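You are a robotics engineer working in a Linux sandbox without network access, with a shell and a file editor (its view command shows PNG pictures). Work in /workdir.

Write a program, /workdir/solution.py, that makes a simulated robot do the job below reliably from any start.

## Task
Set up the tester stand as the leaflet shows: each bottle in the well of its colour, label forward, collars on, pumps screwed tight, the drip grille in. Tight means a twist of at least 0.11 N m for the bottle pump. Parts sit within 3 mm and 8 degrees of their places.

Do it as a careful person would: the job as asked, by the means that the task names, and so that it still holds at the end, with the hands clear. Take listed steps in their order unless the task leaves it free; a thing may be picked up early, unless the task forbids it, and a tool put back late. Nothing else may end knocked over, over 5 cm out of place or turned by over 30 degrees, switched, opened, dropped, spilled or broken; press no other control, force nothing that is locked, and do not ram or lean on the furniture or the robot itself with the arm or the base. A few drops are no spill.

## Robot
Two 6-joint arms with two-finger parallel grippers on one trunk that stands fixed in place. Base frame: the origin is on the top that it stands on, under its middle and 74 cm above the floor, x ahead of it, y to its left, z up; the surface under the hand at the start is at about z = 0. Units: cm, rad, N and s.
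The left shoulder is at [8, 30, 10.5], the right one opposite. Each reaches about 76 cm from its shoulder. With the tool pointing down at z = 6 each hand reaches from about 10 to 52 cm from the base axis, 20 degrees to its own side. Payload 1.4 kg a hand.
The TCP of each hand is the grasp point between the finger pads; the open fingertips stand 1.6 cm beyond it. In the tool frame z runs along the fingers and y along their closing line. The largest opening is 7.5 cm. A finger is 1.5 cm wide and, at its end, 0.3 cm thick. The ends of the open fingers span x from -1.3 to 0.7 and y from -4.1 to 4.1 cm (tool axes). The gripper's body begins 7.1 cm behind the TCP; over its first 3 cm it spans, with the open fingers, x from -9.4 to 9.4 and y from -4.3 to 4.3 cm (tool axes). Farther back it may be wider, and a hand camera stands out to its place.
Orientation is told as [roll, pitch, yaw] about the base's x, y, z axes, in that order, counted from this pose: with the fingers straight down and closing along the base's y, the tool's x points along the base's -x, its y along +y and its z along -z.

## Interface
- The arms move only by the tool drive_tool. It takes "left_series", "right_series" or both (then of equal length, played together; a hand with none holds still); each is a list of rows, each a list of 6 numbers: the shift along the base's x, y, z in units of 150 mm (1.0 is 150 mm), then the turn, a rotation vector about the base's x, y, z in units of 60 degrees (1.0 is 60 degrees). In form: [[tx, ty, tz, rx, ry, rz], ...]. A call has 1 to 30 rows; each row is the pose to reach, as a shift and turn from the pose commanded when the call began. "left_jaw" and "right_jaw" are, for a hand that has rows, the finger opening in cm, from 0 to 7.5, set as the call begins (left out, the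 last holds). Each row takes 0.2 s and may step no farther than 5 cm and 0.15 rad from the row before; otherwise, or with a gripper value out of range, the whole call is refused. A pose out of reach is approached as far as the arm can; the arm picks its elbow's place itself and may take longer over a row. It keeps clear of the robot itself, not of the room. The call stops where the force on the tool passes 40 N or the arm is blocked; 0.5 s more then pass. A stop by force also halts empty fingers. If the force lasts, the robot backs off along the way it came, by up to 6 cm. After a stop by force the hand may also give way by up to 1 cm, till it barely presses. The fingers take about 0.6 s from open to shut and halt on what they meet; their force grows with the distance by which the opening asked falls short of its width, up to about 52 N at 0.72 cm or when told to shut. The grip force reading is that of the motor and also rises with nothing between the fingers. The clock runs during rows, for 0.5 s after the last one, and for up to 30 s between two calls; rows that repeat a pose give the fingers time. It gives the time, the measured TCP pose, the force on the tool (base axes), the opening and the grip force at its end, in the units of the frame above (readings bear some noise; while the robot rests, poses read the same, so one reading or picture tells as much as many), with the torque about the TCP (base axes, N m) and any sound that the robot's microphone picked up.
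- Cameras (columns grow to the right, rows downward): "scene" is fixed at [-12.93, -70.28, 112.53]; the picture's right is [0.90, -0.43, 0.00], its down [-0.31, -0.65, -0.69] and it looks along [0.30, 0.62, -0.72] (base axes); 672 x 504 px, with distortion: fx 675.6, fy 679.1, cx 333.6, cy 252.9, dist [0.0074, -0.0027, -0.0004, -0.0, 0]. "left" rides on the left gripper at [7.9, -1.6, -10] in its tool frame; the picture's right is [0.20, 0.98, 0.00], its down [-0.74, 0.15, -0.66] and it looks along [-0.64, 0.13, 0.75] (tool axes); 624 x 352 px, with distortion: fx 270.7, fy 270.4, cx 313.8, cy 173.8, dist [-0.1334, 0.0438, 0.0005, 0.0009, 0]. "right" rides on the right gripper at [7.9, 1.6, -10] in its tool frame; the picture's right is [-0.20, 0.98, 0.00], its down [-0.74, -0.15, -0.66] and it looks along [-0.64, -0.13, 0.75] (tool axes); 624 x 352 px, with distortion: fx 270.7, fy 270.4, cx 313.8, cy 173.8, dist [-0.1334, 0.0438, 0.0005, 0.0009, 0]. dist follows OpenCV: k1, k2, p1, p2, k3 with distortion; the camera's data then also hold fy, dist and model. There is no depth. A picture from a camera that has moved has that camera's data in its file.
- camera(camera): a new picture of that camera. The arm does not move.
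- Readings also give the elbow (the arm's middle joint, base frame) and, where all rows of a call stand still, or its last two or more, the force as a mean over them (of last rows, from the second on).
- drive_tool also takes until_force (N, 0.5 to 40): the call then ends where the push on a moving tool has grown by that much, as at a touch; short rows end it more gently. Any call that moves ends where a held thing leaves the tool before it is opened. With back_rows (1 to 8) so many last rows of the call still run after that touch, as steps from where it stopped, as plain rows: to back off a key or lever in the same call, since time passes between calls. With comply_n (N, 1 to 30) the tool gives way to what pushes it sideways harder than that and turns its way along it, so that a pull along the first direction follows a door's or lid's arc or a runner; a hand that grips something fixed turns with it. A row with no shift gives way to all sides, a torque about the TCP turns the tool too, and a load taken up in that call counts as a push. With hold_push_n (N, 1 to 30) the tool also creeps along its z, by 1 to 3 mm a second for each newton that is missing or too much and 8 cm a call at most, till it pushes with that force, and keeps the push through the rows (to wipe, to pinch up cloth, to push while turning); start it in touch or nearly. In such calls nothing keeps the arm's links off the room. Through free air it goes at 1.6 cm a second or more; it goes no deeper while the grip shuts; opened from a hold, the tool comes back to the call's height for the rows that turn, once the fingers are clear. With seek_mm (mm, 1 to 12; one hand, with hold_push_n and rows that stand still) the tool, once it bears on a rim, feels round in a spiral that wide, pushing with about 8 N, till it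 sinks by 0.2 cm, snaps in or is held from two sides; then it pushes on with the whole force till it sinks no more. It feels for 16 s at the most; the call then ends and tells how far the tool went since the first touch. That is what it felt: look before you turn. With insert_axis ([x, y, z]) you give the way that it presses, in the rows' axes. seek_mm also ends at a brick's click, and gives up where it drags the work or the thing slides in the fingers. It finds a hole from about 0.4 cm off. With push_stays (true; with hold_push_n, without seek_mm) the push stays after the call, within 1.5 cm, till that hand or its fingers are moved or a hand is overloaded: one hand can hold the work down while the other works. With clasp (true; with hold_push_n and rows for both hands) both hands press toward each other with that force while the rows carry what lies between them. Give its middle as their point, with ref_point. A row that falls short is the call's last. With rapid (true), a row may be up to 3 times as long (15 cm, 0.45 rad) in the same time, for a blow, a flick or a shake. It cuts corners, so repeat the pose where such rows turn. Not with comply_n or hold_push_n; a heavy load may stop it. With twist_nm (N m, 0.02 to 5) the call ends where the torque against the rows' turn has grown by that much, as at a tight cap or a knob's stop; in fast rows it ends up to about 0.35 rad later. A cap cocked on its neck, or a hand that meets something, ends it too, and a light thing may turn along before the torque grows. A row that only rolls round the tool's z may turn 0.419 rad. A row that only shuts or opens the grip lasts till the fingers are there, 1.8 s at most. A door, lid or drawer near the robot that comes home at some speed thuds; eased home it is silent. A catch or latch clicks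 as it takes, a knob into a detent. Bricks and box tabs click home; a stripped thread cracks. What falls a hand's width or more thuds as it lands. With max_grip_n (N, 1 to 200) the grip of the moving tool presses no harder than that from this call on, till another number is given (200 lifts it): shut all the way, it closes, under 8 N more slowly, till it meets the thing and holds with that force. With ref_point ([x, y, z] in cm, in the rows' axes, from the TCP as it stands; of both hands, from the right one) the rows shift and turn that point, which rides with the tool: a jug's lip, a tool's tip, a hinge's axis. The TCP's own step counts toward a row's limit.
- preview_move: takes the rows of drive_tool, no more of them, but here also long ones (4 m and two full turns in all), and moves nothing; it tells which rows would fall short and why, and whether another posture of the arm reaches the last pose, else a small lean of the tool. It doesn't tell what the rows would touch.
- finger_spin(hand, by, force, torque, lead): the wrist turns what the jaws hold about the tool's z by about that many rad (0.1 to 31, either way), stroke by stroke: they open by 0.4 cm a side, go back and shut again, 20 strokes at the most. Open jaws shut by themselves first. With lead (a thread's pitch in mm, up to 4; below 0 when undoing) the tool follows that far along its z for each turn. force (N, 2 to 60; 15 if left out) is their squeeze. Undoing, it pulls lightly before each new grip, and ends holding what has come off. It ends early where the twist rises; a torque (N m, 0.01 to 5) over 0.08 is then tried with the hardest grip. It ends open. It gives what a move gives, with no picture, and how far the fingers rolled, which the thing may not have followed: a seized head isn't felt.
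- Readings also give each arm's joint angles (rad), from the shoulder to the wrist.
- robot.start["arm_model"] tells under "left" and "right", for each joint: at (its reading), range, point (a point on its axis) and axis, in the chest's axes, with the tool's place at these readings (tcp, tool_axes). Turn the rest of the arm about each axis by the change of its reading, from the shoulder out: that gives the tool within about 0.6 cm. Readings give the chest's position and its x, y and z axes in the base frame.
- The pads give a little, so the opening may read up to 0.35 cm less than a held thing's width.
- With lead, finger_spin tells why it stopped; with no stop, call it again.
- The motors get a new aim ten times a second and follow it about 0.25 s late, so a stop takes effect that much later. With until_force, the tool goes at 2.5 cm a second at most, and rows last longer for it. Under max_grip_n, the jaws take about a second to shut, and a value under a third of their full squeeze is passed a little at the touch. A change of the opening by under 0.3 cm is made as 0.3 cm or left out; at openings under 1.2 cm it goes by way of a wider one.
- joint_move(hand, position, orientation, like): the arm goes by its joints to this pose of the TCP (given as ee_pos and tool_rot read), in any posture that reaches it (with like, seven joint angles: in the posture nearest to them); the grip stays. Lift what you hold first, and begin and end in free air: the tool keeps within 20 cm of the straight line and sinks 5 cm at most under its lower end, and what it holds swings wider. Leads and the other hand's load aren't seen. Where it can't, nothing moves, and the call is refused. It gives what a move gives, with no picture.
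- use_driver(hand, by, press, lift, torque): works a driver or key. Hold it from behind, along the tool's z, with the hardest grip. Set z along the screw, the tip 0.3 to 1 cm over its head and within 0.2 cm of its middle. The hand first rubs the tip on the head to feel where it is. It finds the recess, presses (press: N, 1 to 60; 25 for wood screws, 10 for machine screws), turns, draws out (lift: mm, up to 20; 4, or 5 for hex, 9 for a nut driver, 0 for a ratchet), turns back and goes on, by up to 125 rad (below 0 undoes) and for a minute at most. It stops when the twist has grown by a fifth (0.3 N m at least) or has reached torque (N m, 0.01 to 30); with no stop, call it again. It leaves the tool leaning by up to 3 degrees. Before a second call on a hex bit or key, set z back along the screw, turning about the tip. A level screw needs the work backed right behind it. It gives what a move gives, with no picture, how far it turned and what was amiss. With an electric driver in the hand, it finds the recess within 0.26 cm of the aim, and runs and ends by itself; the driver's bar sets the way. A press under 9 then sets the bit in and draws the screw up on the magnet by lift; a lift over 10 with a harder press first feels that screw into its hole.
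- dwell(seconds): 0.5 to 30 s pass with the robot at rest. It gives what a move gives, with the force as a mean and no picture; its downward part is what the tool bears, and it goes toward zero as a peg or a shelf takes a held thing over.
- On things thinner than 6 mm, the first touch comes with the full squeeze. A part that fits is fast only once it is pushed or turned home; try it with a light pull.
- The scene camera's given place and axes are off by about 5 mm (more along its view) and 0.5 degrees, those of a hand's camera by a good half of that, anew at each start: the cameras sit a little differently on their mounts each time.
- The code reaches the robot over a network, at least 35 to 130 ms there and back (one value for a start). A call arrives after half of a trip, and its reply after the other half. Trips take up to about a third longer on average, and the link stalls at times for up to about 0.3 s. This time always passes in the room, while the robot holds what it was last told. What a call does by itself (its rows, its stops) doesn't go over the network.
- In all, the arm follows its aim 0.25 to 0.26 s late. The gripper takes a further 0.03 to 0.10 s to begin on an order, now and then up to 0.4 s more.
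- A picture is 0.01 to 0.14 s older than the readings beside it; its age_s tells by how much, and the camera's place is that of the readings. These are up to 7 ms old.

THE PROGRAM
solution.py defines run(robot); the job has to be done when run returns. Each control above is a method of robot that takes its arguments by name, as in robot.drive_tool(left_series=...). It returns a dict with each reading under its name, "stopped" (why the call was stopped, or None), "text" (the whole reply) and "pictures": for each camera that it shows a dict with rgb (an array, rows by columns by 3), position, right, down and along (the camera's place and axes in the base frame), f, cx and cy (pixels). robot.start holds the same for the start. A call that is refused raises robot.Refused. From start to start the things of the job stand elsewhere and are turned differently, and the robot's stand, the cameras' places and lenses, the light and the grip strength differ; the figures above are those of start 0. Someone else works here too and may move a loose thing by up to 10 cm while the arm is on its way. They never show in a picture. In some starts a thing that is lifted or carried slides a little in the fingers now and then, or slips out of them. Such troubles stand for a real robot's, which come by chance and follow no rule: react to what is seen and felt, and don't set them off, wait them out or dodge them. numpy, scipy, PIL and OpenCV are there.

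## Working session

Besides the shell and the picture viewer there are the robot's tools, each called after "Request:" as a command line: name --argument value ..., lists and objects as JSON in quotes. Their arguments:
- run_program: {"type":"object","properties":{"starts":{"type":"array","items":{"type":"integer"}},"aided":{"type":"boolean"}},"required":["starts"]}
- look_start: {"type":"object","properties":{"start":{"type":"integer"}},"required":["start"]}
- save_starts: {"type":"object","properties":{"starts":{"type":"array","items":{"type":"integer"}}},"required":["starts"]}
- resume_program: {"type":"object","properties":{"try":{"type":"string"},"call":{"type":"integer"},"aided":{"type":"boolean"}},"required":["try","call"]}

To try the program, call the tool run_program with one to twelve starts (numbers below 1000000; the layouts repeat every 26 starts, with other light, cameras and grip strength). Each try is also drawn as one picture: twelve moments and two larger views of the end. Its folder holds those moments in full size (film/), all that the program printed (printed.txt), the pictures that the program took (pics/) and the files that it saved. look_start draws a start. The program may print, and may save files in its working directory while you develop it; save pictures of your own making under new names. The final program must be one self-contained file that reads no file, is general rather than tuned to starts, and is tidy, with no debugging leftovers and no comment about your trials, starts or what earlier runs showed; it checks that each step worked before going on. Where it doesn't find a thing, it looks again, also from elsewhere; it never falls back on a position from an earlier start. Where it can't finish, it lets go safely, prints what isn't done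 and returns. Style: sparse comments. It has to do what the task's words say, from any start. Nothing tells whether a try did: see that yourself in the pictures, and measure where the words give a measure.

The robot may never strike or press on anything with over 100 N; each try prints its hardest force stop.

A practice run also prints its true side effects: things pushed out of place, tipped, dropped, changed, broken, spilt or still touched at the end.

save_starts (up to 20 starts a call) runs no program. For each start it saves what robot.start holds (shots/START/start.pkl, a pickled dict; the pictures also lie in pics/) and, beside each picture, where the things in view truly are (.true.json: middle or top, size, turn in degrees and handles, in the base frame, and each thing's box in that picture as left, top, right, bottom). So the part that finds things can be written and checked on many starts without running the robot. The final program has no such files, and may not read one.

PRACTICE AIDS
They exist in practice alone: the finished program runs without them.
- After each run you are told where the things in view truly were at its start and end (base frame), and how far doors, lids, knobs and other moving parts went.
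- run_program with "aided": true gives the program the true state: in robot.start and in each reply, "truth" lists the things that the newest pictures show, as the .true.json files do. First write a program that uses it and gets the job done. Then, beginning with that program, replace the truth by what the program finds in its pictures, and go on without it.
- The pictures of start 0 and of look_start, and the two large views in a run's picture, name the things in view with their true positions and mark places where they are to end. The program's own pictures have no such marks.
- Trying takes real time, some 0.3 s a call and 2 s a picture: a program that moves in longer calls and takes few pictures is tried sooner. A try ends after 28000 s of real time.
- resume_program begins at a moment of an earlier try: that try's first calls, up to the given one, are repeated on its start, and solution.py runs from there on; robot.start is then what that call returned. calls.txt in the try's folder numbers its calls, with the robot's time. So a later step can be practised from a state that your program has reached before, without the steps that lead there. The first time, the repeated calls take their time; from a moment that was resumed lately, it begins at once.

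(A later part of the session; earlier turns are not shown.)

```bash
cd /workdir/dev; cat p4.py p5.py
```

```text
# ---------------------------------------------------------------- keeping clear

FAR = 4.0
MAST = np.array([(0, 0, 2, 6.0)] + [(-0.25 * z, 0, z, 4.0) for z in range(6, 60, 5)])


def distance_to(solid, points):
    d = np.abs((points - solid.frame[:3, 3]) @ solid.frame[:3, :3]) - solid.half
    x, y = d[..., 0] + solid.radius, d[..., 1] + solid.radius
    side = np.hypot(np.maximum(x, 0), np.maximum(y, 0)) + np.minimum(np.maximum(x, y), 0) - solid.radius
    return np.hypot(np.maximum(side, 0), np.maximum(d[..., 2], 0)) + np.minimum(np.maximum(side, d[..., 2]), 0)


class Room:
    """What one arm has to keep clear of: things, and the balls of the mast and the other arm."""

    def __init__(self, hand, things, balls, ground=0.0):
        self.hand, self.balls, self.ground = hand, balls, ground
        self.solids = [(solid, thing.MARGIN) for thing in things for solid in thing.solids()]

    def gaps(self, balls):
        """For each set of balls, the least distance to anything but the table, up to FAR."""
        shape, balls = balls.shape[:-1], balls.reshape(-1, 4)
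        gaps = np.full(len(balls), FAR)
        low, high = (balls[:, :3] - balls[:, 3:] - FAR).T.copy(), (balls[:, :3] + balls[:, 3:] + FAR).T.copy()

        def near(centre, size):
            a, b = centre - size, centre + size
            k = np.flatnonzero((low[2] < b[2]) & (low[1] < b[1]) & (high[1] > a[1]))
            return k[(low[0, k] < b[0]) & (high[0, k] > a[0])]

        for solid, margin in self.solids:
            k = near(solid.frame[:3, 3], np.abs(solid.frame[:3, :3]) @ solid.half)
            if len(k):
                gaps[k] = np.minimum(gaps[k], distance_to(solid, balls[k, :3]) - balls[k, 3] - margin)
        for group in self.balls:
            a, b = (group[:, :3] - group[:, 3:]).min(0), (group[:, :3] + group[:, 3:]).max(0)
            k = near((a + b) / 2, (b - a) / 2)
            if len(k):
                gaps[k] = np.minimum(gaps[k], (cdist(balls[k, :3], group[:, :3]) - group[:, 3]).min(1) - balls[k, 3])
        return gaps.reshape(shape).min(-1)

    def clearance(self, q, at_tool, table=0.0):
        """The arm's least distance to the room and to itself; the table counts as that much farther unless it is hit."""
        if not len(q):
            return np.zeros(0)
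        balls = arm_balls(self.hand, q, at_tool)
        own = sum(map(len, LINK_BALLS.values()))
        hand = balls[:, own:]
        column = np.hypot(norm(hand[..., :2] - BASES[self.hand][:2]), np.maximum(hand[..., 2] - 12, 0)) - 6.5 - hand[..., 3]
        folded = norm(hand[:, ::3, None, :3] - balls[:, None, :8, :3]) - hand[:, ::3, None, 3] - balls[:, None, :8, 3]
        tip = forward(self.hand, q)[:, None, :3, 3]
        balls[..., 3] += 0.04 * np.clip(norm(balls[..., :3] - tip) - 3, 0, 25)
        floor = (balls[:, own - 5:, 2] - balls[:, own - 5:, 3]).min(1) - self.ground
        return np.min([self.gaps(balls), floor + table * (floor > -0.05), column.min(1), folded.min((1, 2)) + 0.5], 0)


def travel(a, b):
    """Roughly how many rows it takes from one posture to another."""
    return norm((b - a) * (11, 10, 9, 7, 7, 6))


def route(room, start, goal, at_tool, pool, upright=None):
    """Postures that lead clear of the room from start to goal, high up where that is no long way round."""
    hand = room.hand
    ends = room.clearance(np.array([start, goal]), at_tool, 0.5)

    def between(a, b):
        return a + (b - a) * np.linspace(0, 1, 3 + int(2.2 * travel(a, b)))[:, None]

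    def passable(q):
        tools = forward(hand, q)
        grown = [gap - 0.25 + 0.12 * travel(end, q) for gap, end in zip(ends, (start, goal))]
        good = room.clearance(q, at_tool, 0.5) >= np.minimum(2.2, np.minimum(*grown))
        return good if upright is None else good & (tools[:, 2, :3] @ upright[0] > math.cos(upright[1]))

    raised = [end + (0, -lift, bend, pitch, 0, 0) for end in (start, goal)
              for lift, bend, pitch in ((0.12, 0, 0.1), (0.25, 0, 0.1), (0.3, -0.15, 0.1), (0.45, 0.1, 0.1), (0.5, -0.2, 0.2))]
    raised += [(a + b) / 2 for a, b in zip(raised[:5], raised[5:])]
    nearest = pool[np.argsort(travel(start, pool) + travel(goal, pool))]
    for count in (6, 60, 160):
        nodes = np.r_[raised, nearest[:3 * count:3]]
        nodes = nodes[slack(nodes) > 0.1]
        nodes = np.r_[[start, goal], nodes[passable(nodes)] if len(nodes) else nodes]
        heights = [carry(forward(hand, nodes[:, None] * share + nodes * (1 - share)), at_tool[::9, :3])[..., 2].min(-1)
                   for share in (0.17, 0.5, 0.83)]
        cost = travel(nodes[:, None], nodes) * (1 + 0.15 * np.clip(13 - np.array(heights), 0, 13).mean(0)) + 3
        known = set()
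        for _ in range(40 + count):
            before = dijkstra(cost, indices=0, return_predecessors=True)[1]
            if before[1] < 0:
                break
            way = [1]
            while way[0]:
                way.insert(0, before[way[0]])
            for a, b in zip(way, way[1:]):
                if (a, b) not in known and not passable(between(nodes[a], nodes[b])).all():
                    cost[a, b] = cost[b, a] = np.inf
                    break
                known.add((a, b))
            else:
                return nodes[way[1:]]
    return None


# ---------------------------------------------------------------- driving an arm

class Trouble(Exception):
    """A step did not work; it is looked at and tried anew."""


class Arm:
    """Joint angles are true ones unless they are called readings; the aim is what the motors are reckoned to be told."""

    def __init__(self, robot, hand, calibration):
        self.robot, self.hand, self.calibration = robot, hand, calibration
        self.read(robot.start)
        self.aim, self.lost, self.sharp = self.reading.copy(), True, 1.0
        self.load, self.grip, self.error, self.parked = None, np.eye(4), np.eye(4), False

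    def read(self, reply):
        self.reply, hand = reply, self.hand
        self.shown = pose(reply[hand + "_ee_pos"], Rotation.from_euler("xyz", reply[hand + "_tool_rot"]).as_matrix() @ TOOL_DOWN)
        self.reading = inverse(hand, self.shown)[0]
        joints = joints_read(hand, reply[hand + "_joint angles"])
        if np.abs(self.reading - joints).max() > 0.02:
            self.reading = joints
        self.width = reply[hand + "_gripper_width"]

    @property
    def zeros(self):
        return self.calibration.zeros(self.hand)

    @property
    def q(self):
        return self.reading + self.zeros

    @property
    def tool(self):
        return self.error @ forward(self.hand, self.q)

    def solve(self, tools):
        return inverse(self.hand, tools, self.zeros)

    def balls(self, width=None):
        balls = gripper_balls(self.hand, self.width if width is None else width)
        if self.load is None:
            return balls
        return np.r_[balls, np.c_[carry(self.grip, self.load.skin), np.zeros(len(self.load.skin))]]

    def friction(self, q):
        """How far each joint stays behind its aim; the shoulder's share grows with the weight that it bears."""
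        frames = links(self.hand, q)
        lever = sum(share * norm(frames[k][..., :2, 3] - BASES[self.hand][:2]) for k, share in ((2, 0.18), (3, 0.36), (5, 0.36), (6, 0.1)))
        out = np.tile([0.0055, 0, 0.014, 0.0125, 0.0145, 0.012], (len(q), 1))
        out[:, 1] = 0.0008 * np.maximum(lever - 4, 6)
        return out

    def send(self, aims, jaw=None, **options):
        aims = list(np.clip(aims, LOWER + 0.003, UPPER - 0.003))
        chain, k = [self.aim] + aims, 0
        while k < len(chain) - 1:
            step = displacement(*forward(self.hand, chain[k:k + 2]))
            if norm(step[:3]) > 4.9 or norm(step[3:]) > 0.147:
                chain.insert(k + 1, (chain[k] + chain[k + 1]) / 2)
            else:
                k += 1
        if jaw is not None:
            options[self.hand + "_jaw"] = float(np.clip(jaw, 0, 7.5))
        for part in np.array_split(chain[1:], (len(chain) + 28) // 30):
            rows = displacement(forward(self.hand, self.aim), forward(self.hand, part)) / np.repeat([15, PI / 3], 3)
            self.read(self.robot.drive_tool(**{self.hand + "_series": rows.tolist()}, **options))
            self.aim = part[-1]
            if self.reply["stopped"]:
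                self.aim, self.lost = self.reading.copy(), True
                return self.reply["stopped"]
        return None

    def lead(self, path):
        """The aims for a path of postures: past each by what the joints' friction takes."""
        path = np.array(path) - self.zeros
        senses, sense = [], np.zeros(6)
        for step in np.diff(np.r_[[self.reading], path], axis=0):
            sense = np.where(np.abs(step) > 0.0012 / min(len(path), 4), np.sign(step), sense)
            senses.append(sense)
        return path + self.friction(path) * np.array(senses), sense

    def follow(self, path, free=True, **options):
        """Drives through postures, one a row; in free air, where it ends tells what the aim truly is."""
        aims, sense = self.lead(path)
        stopped = self.send(np.r_[aims, aims[-1:]], **options)
        if stopped:
            raise Trouble(f"the {self.hand} arm was stopped: {stopped}")
        if free:
            lag, friction = self.aim - self.reading, self.friction(self.reading[None])[0]
            short = np.where(sense != 0, lag - friction * sense, lag - np.clip(lag, -friction, friction))
            self.aim = self.aim - short * np.where(self.lost | (np.abs(short) > 0.011), 0.9, 0.45)
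            self.lost = False

    def glide(self, postures, pace=1.0, **options):
        path = [self.q]
        for q in postures:
            tools = forward(self.hand, path[-1] + (q - path[-1]) * np.linspace(0, 1, 9)[:, None])
            steps = displacement(tools[:-1], tools[1:])
            rows = 8 * max(norm(steps[:, :3]).max() / 4.6, norm(steps[:, 3:]).max() / 0.138)
            rows = max(rows, np.abs(q - path[-1]).max() / 0.2) / pace
            path += list(np.linspace(path[-1], q, 2 + int(rows))[1:]) + [q]
        self.follow(path[1:-1], **options)

    def line(self, tool, speed=8.0, **options):
        """Drives straight to a pose of the tool, at that many cm a second."""
        step = displacement(self.tool, tool)
        rows = 1 + int(5 * max(norm(step[:3]), 20 * norm(step[3:])) / speed)
        path, margin = self.solve(inv(self.error) @ blend(self.tool, tool, np.arange(1, rows + 1) / rows))
        if margin.min() < -0.03:
            raise Trouble(f"the {self.hand} arm can't reach so far")
        self.follow(path, **options)

    def miss(self, tool, marks):
        """How far the worst of some points of the tool is from where that pose has it; height counts less."""
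        return norm((carry(self.tool, marks) - carry(tool, marks)) * (1, 1, 0.4)).max()

    def settle(self, tool, within, marks=np.outer([-6, 1], EZ), tries=4):
        for _ in range(tries):
            if self.miss(tool, marks) < within:
                break
            self.line(tool)

    def jaws(self, width, force=200):
        if self.send([self.aim], width, max_grip_n=force):
            raise Trouble(f"the {self.hand} fingers were stopped")

    def let_go(self, width):
        self.jaws(width)
        self.aim, self.lost, self.load = self.reading.copy(), True, None


# ---------------------------------------------------------------- spotting things in a picture

AREA = np.array([(-35, -95), (90, 95)])


def fit_thing(thing, picture, starts, spread, reach, covers=None, prior=None):
    """The best fit from several starts; reach is how far off, in cm, the nearest start may be."""
    def fit(start, pixels):
        return Fit(thing.draw, start, [picture], spread, pixels, start if prior is None else prior, covers)

    def merit(fit):
        return fit.support * math.sqrt(fit.quality) * thing.odds(fit.pose) - 0.5 * fit.strain ** 2

    first = float(np.clip(round(reach * picture.scale(starts[0][:3, 3])), 2, 24))
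    rough = [r for r in (first, round(first / 2), round(first / 4)) if r > 3] + [min(first, 3)]
    best = max((fit(start, rough) for start in starts), key=merit)
    if prior is None and best.quality > 0.25:
        best = max([best] + [fit(other, rough[-3:]) for other in thing.variants(best.pose)], key=merit)
    return fit(best.pose, (2, 2))


def blobs(picture, paint, free, z, areas):
    """Patches of a paint whose size would be within areas (square cm) at the height z: their middle pixels."""
    mask = ((picture.mask(paint) > 0.5) & free).astype(np.uint8)
    found = []
    for contour in cv2.findContours(cv2.morphologyEx(mask, cv2.MORPH_CLOSE, np.ones((3, 3))), cv2.RETR_EXTERNAL, cv2.CHAIN_APPROX_SIMPLE)[0]:
        moments = cv2.moments(cv2.convexHull(contour))
        if moments["m00"] >= 6:
            uv = np.array([moments["m10"], moments["m01"]]) / moments["m00"]
            area = moments["m00"] / picture.scale(picture.on_level(uv, z)[0]) ** 2
            if areas[0] < area < areas[1]:
                found.append((area, uv))
    return [uv for _, uv in sorted(found, key=lambda item: -item[0])]


def guess_stands(picture):
    """The stand's likeliest places, by its purple top and its row of tags."""
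    xs, ys, offsets = np.arange(-5, 80, 0.5), np.arange(-70, 70, 0.5), np.arange(-19, 19.1, 0.5)
    uv = picture.project(grid(xs, ys, [Stand.TOP])).reshape(len(xs), len(ys), 2)
    purple, tags = sample(picture.mask("purple"), uv), sample(picture.mask("tag"), uv)
    top = np.where(picture.shows(uv), np.maximum(purple, tags) - 0.4, 0).astype(np.float32)
    found = []
    for yaw in np.arange(-177, 0, 3) * DEG:
        x, y = (grid(offsets, offsets) @ rot(EZ * yaw)[:2, :2]).T.reshape(2, len(offsets), -1)
        inside = (np.abs(x) < Stand.LENGTH) & (np.abs(y) < Stand.DEPTH)
        tag = inside & (np.abs(x % 8.2 - 4.1) < 2.3) & (np.abs(y - Stand.TAGS[0, 1]) < 0.5)
        score = cv2.filter2D(top, -1, 1.0 * inside) + cv2.filter2D(tags, -1, 6.0 * tag - 0.7 * inside)
        i, j = np.unravel_index(score.argmax(), score.shape)
        found.append((score[i, j], flat(xs[i], ys[j], yaw)))
    return [place for _, place in sorted(found, key=lambda item: -item[0])[:3]]


def guess_bottles(picture, free, colour, floors):
    for uv in blobs(picture, colour, free, 5.5, (4, 90)):
        upright = [flat(*picture.on_level(uv, z)[0, :2], yaw) for z in (5, 3, 7.5) for yaw in np.arange(3) * PI / 3]
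        yield upright, Bottle.SPREAD


def guess_collars(picture, free, colour, floors):
    for uv in blobs(picture, "yellow", free, 0.5, (0.6, 30)):
        yield [pose(spot + shift - 0.6 * EZ) for spot in floors(picture, uv, 0.6)
               for shift in np.r_[[0 * EX], circle(1.3, 0, 4)]], Collar.SPREAD


def pump_attitudes(turns, slopes, rolls):
    """A pump's axes when its tube points that way and rises by slope, its spout rolled from straight down."""
    turn, slope, roll = grid(turns, slopes, rolls).T
    return rot(np.outer(turn, EZ)) @ rot(np.outer(-PI / 2 - slope, EY)) @ rot(np.outer(roll + PI, EZ))


def from_above(picture, step, z):
    """A grid over the table, and its pixels."""
    xs, ys = (np.arange(*ends, step) for ends in AREA.T)
    return xs, ys, picture.project(grid(xs, ys, [z])).reshape(len(xs), len(ys), 2)


def guess_pumps(picture, free, colour, floors):
    """Black lumps of a pump head's size, each with the attitudes that best explain a white tube."""
    xs, ys, uv = from_above(picture, 0.4, 1.6)
    black = sample(cv2.morphologyEx(picture.mask("black"), cv2.MORPH_CLOSE, np.ones((3, 3))) * free, uv)
    lumps = cv2.GaussianBlur(black, (0, 0), 2.4) - 0.9 * cv2.GaussianBlur(black, (0, 0), 7)
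    i, j = np.nonzero((lumps >= cv2.dilate(lumps, np.ones((7, 7)))) & (lumps > 0.2))
    slopes = np.array([3.5, -22, -10, 18, 33]) * DEG
    axes = pump_attitudes(np.arange(72) * 5 * DEG, slopes, [0])
    level, tube = np.arange(len(axes)) % len(slopes) == 0, np.outer(np.linspace(2.6, 8.8, 12), -EZ)
    white = cv2.dilate(picture.mask("white"), np.ones((3, 3))) * free
    for k in np.argsort(-lumps[i, j])[:14]:
        starts = []
        for middle in floors(picture, uv[i[k], j[k]], 1.6):
            across = axes_from(middle - picture.pose[:3, 3], EX + 0.3 * EY)
            middles = middle + np.r_[[0 * EX], circle(0.5, 0, 6), circle(1, 0, 8)] @ across.T
            scores = sample(white, picture.project(carry(pose(middles[:, None], axes), tube))).mean(-1)
            scores -= 0.12 * norm(middles - middle)[:, None]
            if scores.max() > 0.2 or lumps[i[k], j[k]] > 0.4:
                best = [np.unravel_index((scores - 9 * skip).argmax(), scores.shape) for skip in (~level, level)]
                starts += [pose(middles[m], axes[n]) @ flat(0, 0, roll, -2.0) for m, n in best for roll in (-1.35, 1.35)]
        if starts:
            yield starts, Pump.SPREAD


def slot_contrast(picture, places, slots, rows):
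    """For each place and slot, how much darker the slot is than the bars beside it; 0 where it isn't in view."""
    uv = picture.project(carry(places, grid(np.r_[slots - 0.5, slots[-1] + 0.5, slots], rows, [Grille.TOP])))
    shade = np.where(picture.shows(uv), sample(picture.mask("shade"), uv), np.nan).reshape(len(places), -1, len(rows))
    bars, gaps = shade[:, :len(slots) + 1], shade[:, len(slots) + 1:]
    return np.clip(gaps - np.maximum(bars[:, 1:], bars[:, :-1]), -0.1, 0.35)


def align_grille(picture, place, sideways, turn, lengthwise):
    """The place near a guess at which a grille's slots match the picture best."""
    slots = np.arange(-13.0 - lengthwise, 14 + lengthwise)
    steps = grid(np.arange(-0.4, 0.5, 0.2), np.arange(-sideways, sideways + 0.1, 0.3), np.linspace(-turn, turn, 2 * round(turn / 0.025) + 1))
    places = place @ pose(steps * (1, 1, 0), rot(np.outer(steps[:, 2], EZ)))
    contrast = slot_contrast(picture, places, slots, [-1.3, 0, 1.3])
    typical = np.nanpercentile(np.r_[contrast.ravel(), 0.1], 97)
    gains = np.nan_to_num(contrast - 0.3 * typical).mean(2)
    sums = np.lib.stride_tricks.sliding_window_view(gains, 27, axis=1).sum(2)
    i, j = np.unravel_index((sums - 0.02 * typical * np.abs(np.arange(-lengthwise, lengthwise + 1))).argmax(), sums.shape)
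    return places[i] @ pose((j - lengthwise) * EX)


def guess_grilles(picture, free, colour, floors):
    """Stretches of table that are striped at the pitch of a grille's slots."""
    xs, ys, uv = from_above(picture, 0.25, Grille.TOP)
    shade, valid = sample(picture.mask("shade"), uv), sample(free.astype(np.float32), uv) > 0.99
    ripple = np.clip(shade - cv2.GaussianBlur(shade, (0, 0), 2), -0.12, 0.12) * cv2.erode(valid.astype(np.uint8), np.ones((5, 5)))
    offsets, turns = grid(*[np.arange(-11.5, 12) / 4] * 2), np.arange(36) * PI / 36
    waves = np.exp(2j * PI * offsets @ [np.cos(turns), np.sin(turns)]) * (norm(offsets) < 3)[:, None]
    windows = np.lib.stride_tricks.sliding_window_view(ripple, (24, 24))[::6, ::6]
    i, j = np.nonzero(valid[12::6, 12::6][:windows.shape[0], :windows.shape[1]])
    strength, taken = np.abs(windows[i, j].reshape(-1, 576) @ waves.astype(np.complex64)), []
    for k in np.argsort(-strength.max(1))[:30] if len(i) else ():
        spot = np.array([xs[6 * i[k] + 12], ys[6 * j[k] + 12]])
        if strength[k].max() > 2.5 and len(taken) < 2 and all(norm(spot - other) > 14 for other in taken):
            taken.append(spot)
            yield [align_grille(picture, flat(*spot, turns[strength[k].argmax()]), 1.8, 0.1, 15)], Grille.SPREAD


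GUESSES = {Bottle: guess_bottles, Collar: guess_collars, Pump: guess_pumps, Grille: guess_grilles}


def label_evidence(picture, bottle, covers):
    """Above 0 where the picture shows the label on the side where it should be, below 0 on the other side."""
    evidence = 0.0
    for side in (-1, 1):
        marks = carry(bottle.pose, grid(np.linspace(-1.3, 1.3, 5), [1.8 * side], np.linspace(4.2, 7.7, 6)))
        facing = side * bottle.pose[:3, 1] @ unit(picture.pose[:3, 3] - marks.mean(0))
        uv = picture.project(marks)
        top = picture.project(carry(bottle.pose, grid([-1.4, 0, 1.4], [1.6 * side], [8.7])))
        seen = picture.shows(uv) & ~covers.block(picture.pose[:3, 3], marks)
        if facing > 0.2 and seen.mean() > 0.6 and picture.shows(top).any():
            hue = (PAINTS[bottle.colour][0]) * DEG
            angle, saturation = picture.chroma
            tint = (saturation * np.cos(angle * DEG - hue)).astype(np.float32)
            share = np.median(sample(tint, uv[seen])) / max(sample(tint, top[picture.shows(top)]).max(), 0.1)
            evidence += side * np.clip(share - 0.42, -0.3, 0.3) * min(facing, 0.6) * min(picture.scale(marks[0]), 12)
    return evidence
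```

```bash
cd /workdir/dev; cat p6.py p7.py
```

```text
# ---------------------------------------------------------------- the robot in its room

def posture_pool(hand, count=2500):
    """Postures spread over the space above the table, with the tool between straight down and level."""
    random = np.random.default_rng(1)
    swing, out, z, turn = (random.uniform(*ends, 12 * count) for ends in ((-2.4, 2.4), (12, 62), (14, 36), (-2.1, 2.1)))
    swing *= np.where(np.arange(len(swing)) % 2, 1.0, 0.6)
    lean = np.c_[random.normal(0, 0.35, len(z)), -random.uniform(-0.45, 1.15, len(z)), 0 * z]
    tools = hinge(2, swing, BASES[hand] * (1, 1, 0)) @ pose(np.c_[out, 0 * z, z], rot(lean) @ leaning(turn, 0 * z))
    q, margin = inverse(hand, tools)
    return q[margin > 0.14][:count]


def in_grip(tool, place, slide, spin):
    """How a held thing may lie otherwise than thought: it slides along the pads, swings between them, spins."""
    arm = place[:3, 3] - point(tool, (0, 0, 0.6))
    sizes = np.array([0.08 + slide, 0.08, 0.08 + slide, 0.02, 0.02 + 0.35 * slide, 0.02])
    ways = [np.r_[axis, 0, 0, 0] for axis in tool[:3, :3].T] + [np.r_[np.cross(axis, arm), axis] for axis in tool[:3, :3].T]
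    ways = np.c_[np.array(ways).T * sizes, np.r_[0, 0, 0, (spin + 0.002) * place[:3, 2]]]
    return ways @ ways.T


class Rig:
    """The arms and cameras, and what is known of the things round them."""

    def __init__(self, robot):
        self.robot, self.calibration = robot, Calibration({})
        self.arms = {hand: Arm(robot, hand, self.calibration) for hand in HANDS}
        self.pools = {hand: posture_pool(hand) for hand in HANDS}
        self.stand, self.fixtures, self.things = None, [], []
        for camera, data in robot.start["pictures"].items():
            mount = Picture(data).given
            self.calibration.given[camera] = inv(self.arms[camera].shown) @ mount if camera in HANDS else mount

    def other(self, arm):
        return self.arms["right" if arm.hand == "left" else "left"]

    def standing(self, *without):
        held = [arm.load for arm in self.arms.values()]
        return [t for t in [self.stand] + self.fixtures + self.things if t and t not in held and t not in without]

    def room(self, arm, *without, alone=False):
        other = self.other(arm)
        balls = [MAST, np.array([(*BASES[other.hand][:2], z, 6.5) for z in (3, 11)])]
        if not alone:
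            balls.append(arm_balls(other.hand, other.q, other.balls()[::2] + (0, 0, 0, 1.2)))
        all_bottles_known = sum(isinstance(thing, Bottle) and thing.merit > 1 for thing in self.things) == len(COLOURS)
        return Room(arm.hand, self.standing(*without), balls, 0.0 if all_bottles_known or alone else 10.3)

    def covers(self, *without):
        held = [s for arm in self.arms.values() if arm.load and arm.load not in without for s in arm.load.solids(arm.tool @ arm.grip)]
        return Covers([s for thing in self.standing(*without) if thing.sure for s in thing.solids()] + held)

    def develop(self, camera, data):
        picture, arm = Picture(data, camera), self.arms.get(camera)
        if arm:
            reading, _ = inverse(camera, picture.given @ inv(self.calibration.given[camera]))
            arm.reading = reading if np.abs(reading - arm.reading).max() < 0.02 else arm.reading
            picture.q, picture.width, picture.pose = arm.reading, arm.width, self.calibration.mount(camera)
            for cloud in finger_clouds(arm.width):
                picture.hide(cloud, 3)
            picture.hidden[296:] = 1
        picture.pose = self.calibration.camera(camera, picture.q)
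        picture.hide_balls(MAST, 1)
        for each in self.arms.values():
            picture.hide(corners(block(5, 5, 0, 11, 5, flat(*BASES[each.hand][:2]))), 1)
            balls = arm_balls(each.hand, each.q, gripper_balls(each.hand, each.width)[-24:])
            picture.hide_balls(balls[:8] if each is arm else balls, 2)
            if each is not arm:
                for cloud in finger_clouds(each.width):
                    picture.hide(carry(each.tool, cloud), 4)
        return picture

    def look(self, camera, bottle=None):
        """A new picture; where it shows the stand, or that seated bottle, it tells where the camera and its hand truly are."""
        picture, arm = self.develop(camera, self.robot.camera(camera=camera)["pictures"][camera]), self.arms.get(camera)
        placed = self.stand and self.calibration.see_stand(picture, self.stand.draw, self.covers(self.stand))
        if placed:
            shift, self.stand.pose = self.calibration.stand() @ inv(self.stand.pose), self.calibration.stand()
            for thing in self.standing(self.stand):
                thing.pose = shift @ thing.pose
        if arm:
            picture.pose = picture.pose if placed else arm.error @ picture.pose
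            if bottle:
                fit = Fit(bottle.draw, bottle.pose, [picture], np.repeat([0.15 if placed else 0.4, 0.012], 3), (12, 7, 4, 2, 2),
                          covers=self.covers(bottle))
                if fit.quality > 0.35 and fit.support > 12:
                    picture.pose = shifted(picture.pose, (bottle.pose - fit.pose)[:3] @ (0, 0, 10.5, 1))
            picture.tool = picture.pose @ inv(self.calibration.mount(camera))
            arm.error = picture.tool @ inv(forward(camera, arm.q))
        return picture

    def see_load(self, arm, picture):
        """Finds how the held thing lies in the hand, where it may have slid or swung; tells whether it was seen there."""
        thing, tool = arm.load, picture.tool
        thing.pose = tool @ arm.grip

        def fit(start, reaches):
            start = align_grille(picture, start, 0.3, 0, 2) if isinstance(thing, Grille) else start
            return Fit(thing.draw, start, [picture], in_grip(tool, start, 0.25, 0.08 * isinstance(thing, Pump)), reaches)

        best = fit(thing.pose, (8, 5, 3, 2, 2))
        if best.quality < 0.9 * arm.sharp:
            swing, down = min(0.45, 3 / norm(thing.skin).max()), np.cross(tool[:3, 1], np.cross(tool[:3, 1], EZ))
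            starts = [shifted(turned(thing.pose, swing * share * tool[:3, 1], point(tool, (0, 0, 0.6))), slide * down)
                      for share, slide in grid([-1, -0.5, 0, 0.5, 1], [0, 0.8, 1.6][:1 + 2 * isinstance(thing, Bottle)])]
            other = max((fit(start, (12, 7, 4, 3, 2)) for start in starts), key=lambda fit: fit.support)
            best = other if other.support > 1.1 * best.support else best
        if best.quality < 0.25 or best.support < 8:
            return False
        arm.grip, arm.sharp, thing.pose = inv(tool) @ best.pose, max(best.quality, 0.5), best.pose
        return True

    def go(self, arm, goal, jaw=None, upright=None):
        """Takes the arm to a posture, clear of everything, with the other arm out of the way."""
        self.park(self.other(arm))
        self.steer(arm, goal, jaw, upright)

    def steer(self, arm, goal, jaw=None, upright=None):
        balls = arm.balls() if jaw is None or abs(jaw - arm.width) < 1 else np.r_[finger_balls(jaw)[::2], arm.balls()]
        way = route(self.room(arm), arm.q, goal, balls, self.pools[arm.hand], upright)
        if way is None:
            raise Trouble(f"the {arm.hand} arm finds no free way")
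        arm.error, arm.parked = np.eye(4), False
        arm.glide(way, jaw=jaw)

    def resting(self, arm, swing):
        outward = hinge(2, swing * np.sign(BASES[arm.hand][1]), BASES[arm.hand] * (1, 1, 0))
        return arm.solve(outward @ pose((25, 0, 21), leaning([0], [0.3])[0]))[0]

    def park(self, arm):
        if not arm.parked:
            postures = np.array([self.resting(arm, swing) for swing in (0.8, 1.2, 0.4, 1.6)])
            self.steer(arm, postures[self.room(arm).clearance(postures, arm.balls()).round(1).argmax()])
            arm.parked = True


# ---------------------------------------------------------------- keeping track of the things

JITTER = np.diag(np.square([0.25, 0.25, 0.18, 0.012, 0.012, 0.02]))
LEGIBLE = 0.35


class Lookout(Rig):
    """Finds the things, and finds them again when they have moved. A thing is sure once it was seen well from near."""

    def __init__(self, robot):
        super().__init__(robot)
        self.random, self.blanks = np.random.default_rng(0), {}
        self.cells, self.scanned, self.bare = np.zeros((0, 3)), np.zeros(0), 0.0

    def of_kind(self, kind, colour=None):
        return [thing for thing in self.things if isinstance(thing, kind) and colour in (None, thing.colour)]

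    def missing(self):
        wanted = [(Bottle, colour, 1) for colour in COLOURS] + [(Collar, None, 4), (Pump, None, 4), (Grille, None, 1)]
        return [(kind, colour) for kind, colour, count in wanted if sum(t.sure for t in self.of_kind(kind, colour)) < count]

    def on_table(self, points):
        """Whether points lie on the table round the stand, where an arm can get at them."""
        x, y, _ = carry(inv(self.stand.pose), points).T
        out = np.min([norm(points[:, :2] - base[:2]) for base in BASES.values()], 0)
        return (np.abs(x + 4) < 60) & (np.abs(y + 4) < 34) & (out > 7) & (out < 80) & (norm(points[:, :2]) > 6)

    def is_bare(self, points):
        """Whether the table itself has been seen all round under points."""
        bare = cv2.erode(cv2.morphologyEx(self.bare, cv2.MORPH_CLOSE, np.ones((5, 5))), np.ones((5, 5)))
        return sample(bare, (points[..., :2] - AREA[0])[..., ::-1]) > 0.7

    def floors(self, picture, uv, z):
        """The points seen at a pixel that are z above the table or above the stand's top."""
        spots = [picture.on_level(uv, z + level)[0] for level in (0, Stand.TOP)]
        low, high = [(np.abs(point(inv(self.stand.pose), p)[:2]) < (Stand.LENGTH, Stand.DEPTH)).all() for p in spots]
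        return spots[1:] if low else spots if high else spots[:1]

    def in_view(self, picture, thing):
        marks = carry(thing.pose, thing.skin)
        return np.mean(picture.shows(picture.project(marks)) & ~self.covers(thing).block(picture.pose[:3, 3], marks))

    def unexplained(self, picture, kind):
        mask = picture.hidden.copy()
        clouds = [corners(s) for t in self.standing() if t.sure and isinstance(t, (kind, Leaflet)) for s in t.solids()]
        clouds += [corners(s) for arm in self.arms.values() if arm.load for s in arm.load.solids(arm.tool @ arm.grip)]
        if kind in (Bottle, Collar):
            clouds.append(carry(self.stand.pose, grid([-15, 15], [-0.9, 0.2], [Stand.TOP])))
            if point(inv(self.stand.pose), picture.pose[:3, 3])[1] < -Stand.DEPTH:
                clouds.append(carry(self.stand.pose, grid([-16, 16], [-Stand.DEPTH], [0, Stand.TOP])))
        for cloud in clouds:
            picture.hide(cloud, 2, mask)
        return mask < 0.5

    def candidates(self, picture, kind, colour):
        """Things of one kind, fitted to what is still unexplained in the picture."""
        covers = self.covers()
        for starts, spread in GUESSES[kind](picture, self.unexplained(picture, kind), colour, self.floors):
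            thing = kind(starts[0], colour)
            if self.on_table(thing.centre[None])[0] and self.in_view(picture, thing) > 0.15:
                fit = fit_thing(thing, picture, starts, spread, {Grille: 0.3, Bottle: 1.8}.get(kind, 0.9), covers)
                thing.pose, thing.spread = fit.pose, fit.covariance
                thing.merit = fit.quality ** 2 * fit.share * thing.odds(fit.pose) * min(picture.scale(thing.centre), 14)
                if fit.quality > (0.2 if kind is Grille else 0.38) and fit.support > 6:
                    yield thing, fit

    def judge(self, thing, fit, picture):
        """Reads a bottle's label, and tells whether the picture leaves no doubt about the thing."""
        scale = picture.scale(thing.centre)
        if isinstance(thing, Bottle) and scale > 6.5 and fit.quality > 0.5:
            thing.label += label_evidence(picture, thing, self.covers(thing))
            if thing.label < 0:
                thing.pose, thing.label = thing.pose @ flat(0, 0, PI), -thing.label
        if isinstance(thing, Grille):
            ends = carry(thing.pose, grid([-15, -13, 13, 15], [0], [Grille.TOP]))
            seen = picture.shows(picture.project(ends)) & ~self.covers(thing).block(picture.pose[:3, 3], ends)
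            return fit.quality > 0.5 and fit.share > 0.5 and scale > 7 and (seen[:2].all() or seen[2:].all())
        eased = 0.04 * min(len(thing.views), 3)
        return (fit.quality > 0.58 - eased and fit.share > 0.6 - 1.5 * eased and scale > 9 - 12 * eased
                and (thing.label > LEGIBLE or len(thing.views) > 2 or not isinstance(thing, Bottle)))

    def discover(self, picture, kind, colour):
        found = sorted(self.candidates(picture, kind, colour), key=lambda item: -item[0].merit)
        stale = [old for old in self.of_kind(kind, colour) if not old.sure]
        apart = {Grille: 15.0, Bottle: 5.0}.get(kind, 2.8)
        for thing, fit in found:
            rivals = [old for old in self.of_kind(kind, colour) if norm(old.centre - thing.centre) < apart]
            if any(old not in stale for old in rivals):
                continue
            stale = [old for old in stale if old not in rivals]
            for old in rivals:
                if isinstance(thing, Bottle) and old.pose[:3, 0] @ thing.pose[:3, 0] < 0:
                    thing.pose = thing.pose @ flat(0, 0, PI)
                thing.views, thing.failures = old.views, old.failures
                thing.label = old.label * (abs(old.pose[:3, 0] @ thing.pose[:3, 0]) > 0.85)
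            thing.sure = self.judge(thing, fit, picture) and (kind, colour) in self.missing()
            if thing.sure or all(thing.merit > 0.8 * old.merit for old in rivals):
                self.things = [old for old in self.things if old not in rivals] + [thing]
        for old in stale:
            if picture.camera != "scene" and picture.scale(old.centre) > 6 and self.in_view(picture, old) > 0.7:
                old.merit *= 0.3
        keep = (kind, colour) in self.missing()
        self.things = [t for t in self.things if t.sure or t not in self.of_kind(kind, colour) or (keep and t.merit > 0.15)]

    def refit(self, thing, picture, slack=1.0):
        """Fits a known thing anew; None where the picture shows too little of it."""
        if self.in_view(picture, thing) < 0.2:
            return None
        spread, start = thing.spread + slack ** 2 * JITTER, thing.pose
        if isinstance(thing, Grille):
            start = align_grille(picture, start, 0.6, 0.025, 2)
        fit = fit_thing(thing, picture, [start], spread, 0.3 if isinstance(thing, Grille) else 0.5 + 0.3 * slack,
                        self.covers(thing), start)
        return fit if fit.share > 0.2 and fit.expected > 10 else None

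    def check(self, thing, picture):
        """Follows a sure thing in a new picture; tells whether it was seen where it should be."""
        scale = picture.scale(thing.centre)
        if picture.camera == "scene":
            fit = self.refit(thing, picture, 2.0)
        else:
            fit = self.refit(thing, picture) if scale > 7 else None
        if fit is None:
            return False
        if fit.quality > 0.42 and fit.strain < 5:
            if scale > 8 and picture.camera != "scene" and fit.share > 0.3:
                thing.pose, thing.spread = fit.pose, fit.covariance
                self.judge(thing, fit, picture)
            return True
        if fit.share > 0.5 and (scale > 9 or fit.quality < (0.03 if isinstance(thing, Grille) else 0.2)):
            self.doubt(thing)
        return False

    def doubt(self, thing):
        """The thing may have moved: it is looked for anew, beginning round its last place."""
        thing.sure, thing.seated, thing.merit, thing.label, thing.views = False, False, 1.5, 0.0, []
        self.scanned *= np.where(norm(self.cells - thing.centre) < 16, 0.0, 0.8)

    def notice(self, picture):
        """Brings all that is known up to date with a picture; gives the things that it confirms."""
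        confirmed = [t for t in self.standing(self.stand, *self.fixtures) if t.sure and not t.seated and self.check(t, picture)]
        for kind, colour in self.missing():
            self.discover(picture, kind, colour)
        eye = picture.pose[:3, 3]
        seen = picture.shows(picture.project(self.cells)) & ~self.covers().block(eye, self.cells)
        sharpness = np.minimum(picture.scale(self.cells) * np.sqrt(np.abs(unit(eye - self.cells)[:, 2])) / 7, 1)
        self.scanned = np.maximum(self.scanned, seen * sharpness * (0.6 if picture.camera == "scene" else 1))
        xs, ys, uv = from_above(picture, 1.0, 0.0)
        hidden = self.covers().block(eye, grid(xs, ys, [0])).reshape(uv.shape[:2]) | ~picture.shows(uv)
        self.bare = np.maximum(self.bare, sample(picture.mask("table"), uv) * ~hidden, dtype=np.float32)
        for fixture in self.fixtures:
            if isinstance(fixture, (Rack, Leaflet)) and picture.camera != "scene" and picture.scale(fixture.centre) > 5:
                fit = fit_thing(fixture, picture, [fixture.pose], fixture.spread + JITTER * 0.2, 2.0, self.covers(fixture))
                if fit.quality > 0.45 and fit.support > 15:
                    fixture.pose, fixture.spread = flat(*fit.pose[:2, 3], yaw_of(fit.pose)), fit.covariance + JITTER * 0.5
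        return confirmed

    def best_view(self, arms, points, gain, avoid=()):
        """The arm and posture whose picture gains most; gain(scales, directions) rates each point from each posture."""
        options = []
        for arm in arms:
            pool, blank = self.pools[arm.hand], self.blanks[arm.hand]
            pool = pool[self.random.random(len(pool)) < min(1.0, 150 / len(points) + 0.2)]
            cameras = forward(arm.hand, pool) @ self.calibration.mount(arm.hand)
            local = carry(inv(cameras), points)
            scales = blank.focal[0] / norm(local) * blank.shows(blank.lens(local))
            directions = unit(cameras[:, None, :3, 3] - points)
            effort = 1 + travel(arm.q, pool) / 45 + 0.25 * (not self.other(arm).parked)
            for q in avoid:
                effort *= 1 + 3 * np.exp(-0.5 * (norm(pool - q) / 0.7) ** 2)
            gains = gain(scales, directions) / effort[:, None]
            best = np.argsort(-gains.sum(1))[:90]
            best = best[self.room(arm).clearance(pool[best], arm.balls(7.5)) > 2.3][:25]
            options += [(gains[k], cameras[k, :3, 3], arm, pool[k]) for k in best]
        covers = Covers([s for t in self.standing() if t.sure and not isinstance(t, Collar) for s in t.solids()])
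        worth = [gains[~covers.block(eye, points)].sum() for gains, eye, _, _ in options]
        if not options or max(worth) <= 0:
            raise Trouble("no free place to look from")
        return options[int(np.argmax(worth))][2:]

    def look_from(self, arm, q):
        self.go(arm, q, 7.5)
        picture = self.look(arm.hand)
        return picture, self.notice(picture)

    def look_for(self, kinds):
        """One more picture, from where it helps most with unsure things of these kinds and with unseen table."""
        lacking = [(kind, colour) for kind, colour in self.missing() if kind in kinds]
        unsure = [t for t in self.things if not t.sure and (type(t), t.colour) in lacking]
        unsure = sorted(unsure, key=lambda t: -t.merit * 0.6 ** len(t.views))[:14]
        marks = [carry(t.pose, t.skin[np.linspace(0, len(t.skin) - 1, 6).astype(int)] * 1.15) + 0.4 * EZ for t in unsure]
        if self.scanned.mean() > 0.85:
            self.scanned *= 0.4

        def gain(scales, directions):
            gains = np.zeros(scales.shape)
            for k, thing in enumerate(unsure):
                own = slice(6 * k, 6 * k + 6)
                way = directions[:, own].mean(1)
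                appeal = min(thing.merit, 2.0) * 0.6 ** len(thing.views) * (0.3 + (scales[:, own] > 0).mean(1) ** 3)
                for earlier in thing.views:
                    appeal = appeal * np.minimum(0.15 + angle_between(way, earlier), 1)
                if isinstance(thing, Bottle):
                    appeal = appeal * (0.3 + np.minimum(1.4 * np.abs(way @ thing.pose[:3, 1]), 0.7))
                gains[:, own] = appeal[:, None] * np.clip((scales[:, own] - 5) / 6, 0, 1) ** 2
            rest = slice(6 * len(unsure), None)
            sharpness = np.minimum(scales[:, rest] * np.sqrt(np.abs(directions[:, rest, 2])) / 7, 1)
            gains[:, rest] = 0.06 * np.maximum(sharpness - self.scanned, 0) * (1.2 - self.scanned)
            return gains

        arm, q = self.best_view(self.arms.values(), np.concatenate(marks + [self.cells]), gain)
        self.go(arm, q, 7.5)
        picture = self.look(arm.hand)
        for thing in unsure:
            if picture.scale(thing.centre) > 6 and picture.shows(picture.project(thing.centre)):
                thing.views.append(unit(picture.pose[:3, 3] - thing.centre))
        self.notice(picture)

    def search(self, *kinds, pictures=30):
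        """Looks round until all things of these kinds are sure."""
        for _ in range(pictures):
            if not any(kind in kinds for kind, _ in self.missing()):
                return True
            self.look_for(kinds)
        return False

    def find_stand(self):
        for swings in ((0.8, 0.8), (1.6, 1.6), (0.0, 0.0), (1.6, 0.0), (0.0, 1.6)):
            for arm, swing in zip(self.arms.values(), swings):
                arm.glide([self.resting(arm, 0.0), self.resting(arm, swing)], jaw=7.5)
                arm.parked = swing == 0.8
            picture = self.look("scene")
            guesses = guess_stands(picture)
            fit = fit_thing(Stand(guesses[0]), picture, guesses, (2, 2, 0.8, 0.009, 0.009, 0.06), 1.5)
            stand = Stand(flat(*fit.pose[:2, 3], yaw_of(fit.pose)))
            uv = picture.project(carry(fit.pose, Stand.TAGS[:, None] + grid([-1.5, -0.5, 0.5, 1.5], [0], [0])))
            shares = np.array([sample(picture.mask(colour), uv).mean(1) for colour in COLOURS])
            order = max(itertools.permutations(range(4)), key=lambda order: shares[order, range(4)].sum())
            if fit.quality > 0.4 and (shares[order, range(4)] > 0.25).sum() >= 3:
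                stand.colours, stand.sure = [COLOURS[k] for k in order], True
                self.stand, self.calibration.origin = stand, stand.pose
                return
        raise Trouble("the stand is not in sight")

    def get_bearings(self):
        """Finds the stand and what is round it, and learns where the cameras and hands truly are."""
        fingers = {hand: [self.develop(hand, self.robot.start["pictures"][hand])] for hand in HANDS}
        self.find_stand()
        for hand in HANDS:
            fingers[hand].append(self.develop(hand, self.robot.camera(camera=hand)["pictures"][hand]))
            self.calibration.see_fingers(hand, fingers[hand])
            blank = self.blanks[hand] = fingers[hand][1]
            blank.hidden, blank.pose = np.zeros_like(blank.hidden), self.calibration.mount(hand)
            blank.hidden[:8], blank.hidden[290:], blank.hidden[:, :10], blank.hidden[:, -10:] = 1, 1, 1, 1
            for cloud in finger_clouds(7.5):
                blank.hide(cloud, 8)
        cells = grid(*(np.arange(*ends, 3.5) for ends in AREA.T), [1.2])
        scene, at = self.look("scene"), self.stand.pose
        leaflet, rack = Leaflet(at), Rack(at @ Rack.BESIDE_STAND)
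        starts = [at @ flat(x, y, 0.03) for x in np.arange(-14, 23, 4) for y in (27, 30, 33)]
        fit = fit_thing(leaflet, scene, starts, (3, 2, 0.1, 0.003, 0.003, 0.08), 3)
        leaflet.pose, leaflet.spread = fit.pose, np.diag(np.square((1.5, 1.5, 0.1, 0.003, 0.003, 0.03)))
        rack.spread = np.diag(np.square((0.4, 0.4, 0.1, 0.003, 0.003, 0.01)))
        self.fixtures = [leaflet, rack, Wall(at @ flat(0, max((inv(at) @ fit.pose)[1, 3], 30) + 11))]
        for fixture in self.fixtures:
            fixture.sure = True
        inside = np.min([distance_to(s, cells) for t in self.fixtures for s in t.solids()], 0) < 0.5
        cells[distance_to(self.stand.solids()[0], cells) < 0, 2] += Stand.TOP
        self.cells = cells[self.on_table(cells) & ~inside]
        self.scanned = np.zeros(len(self.cells))
        self.notice(scene)
        for arm in sorted(self.arms.values(), key=lambda arm: norm(BASES[arm.hand] - at[:3, 3])):
            self.calibrate(arm)

    def calibrate(self, arm):
        marks = np.r_[Stand.TAGS, Stand.TAGS, grid([-16, 16], [-6, 6], [Stand.TOP])] + 0.3 * EZ
        visited = []
        while len(visited) < 8 and sum(s[0] == arm.hand for s in self.calibration.sightings) < 4:
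            _, q = self.best_view([arm], carry(self.stand.pose, marks), lambda scales, directions: np.minimum(scales, 11)
                                  * np.minimum(directions[..., 2], 0.7), visited)
            visited.append(q)
            self.look_from(arm, q)
            if len(visited) == 2:
                self.notice(self.look("scene"))
```

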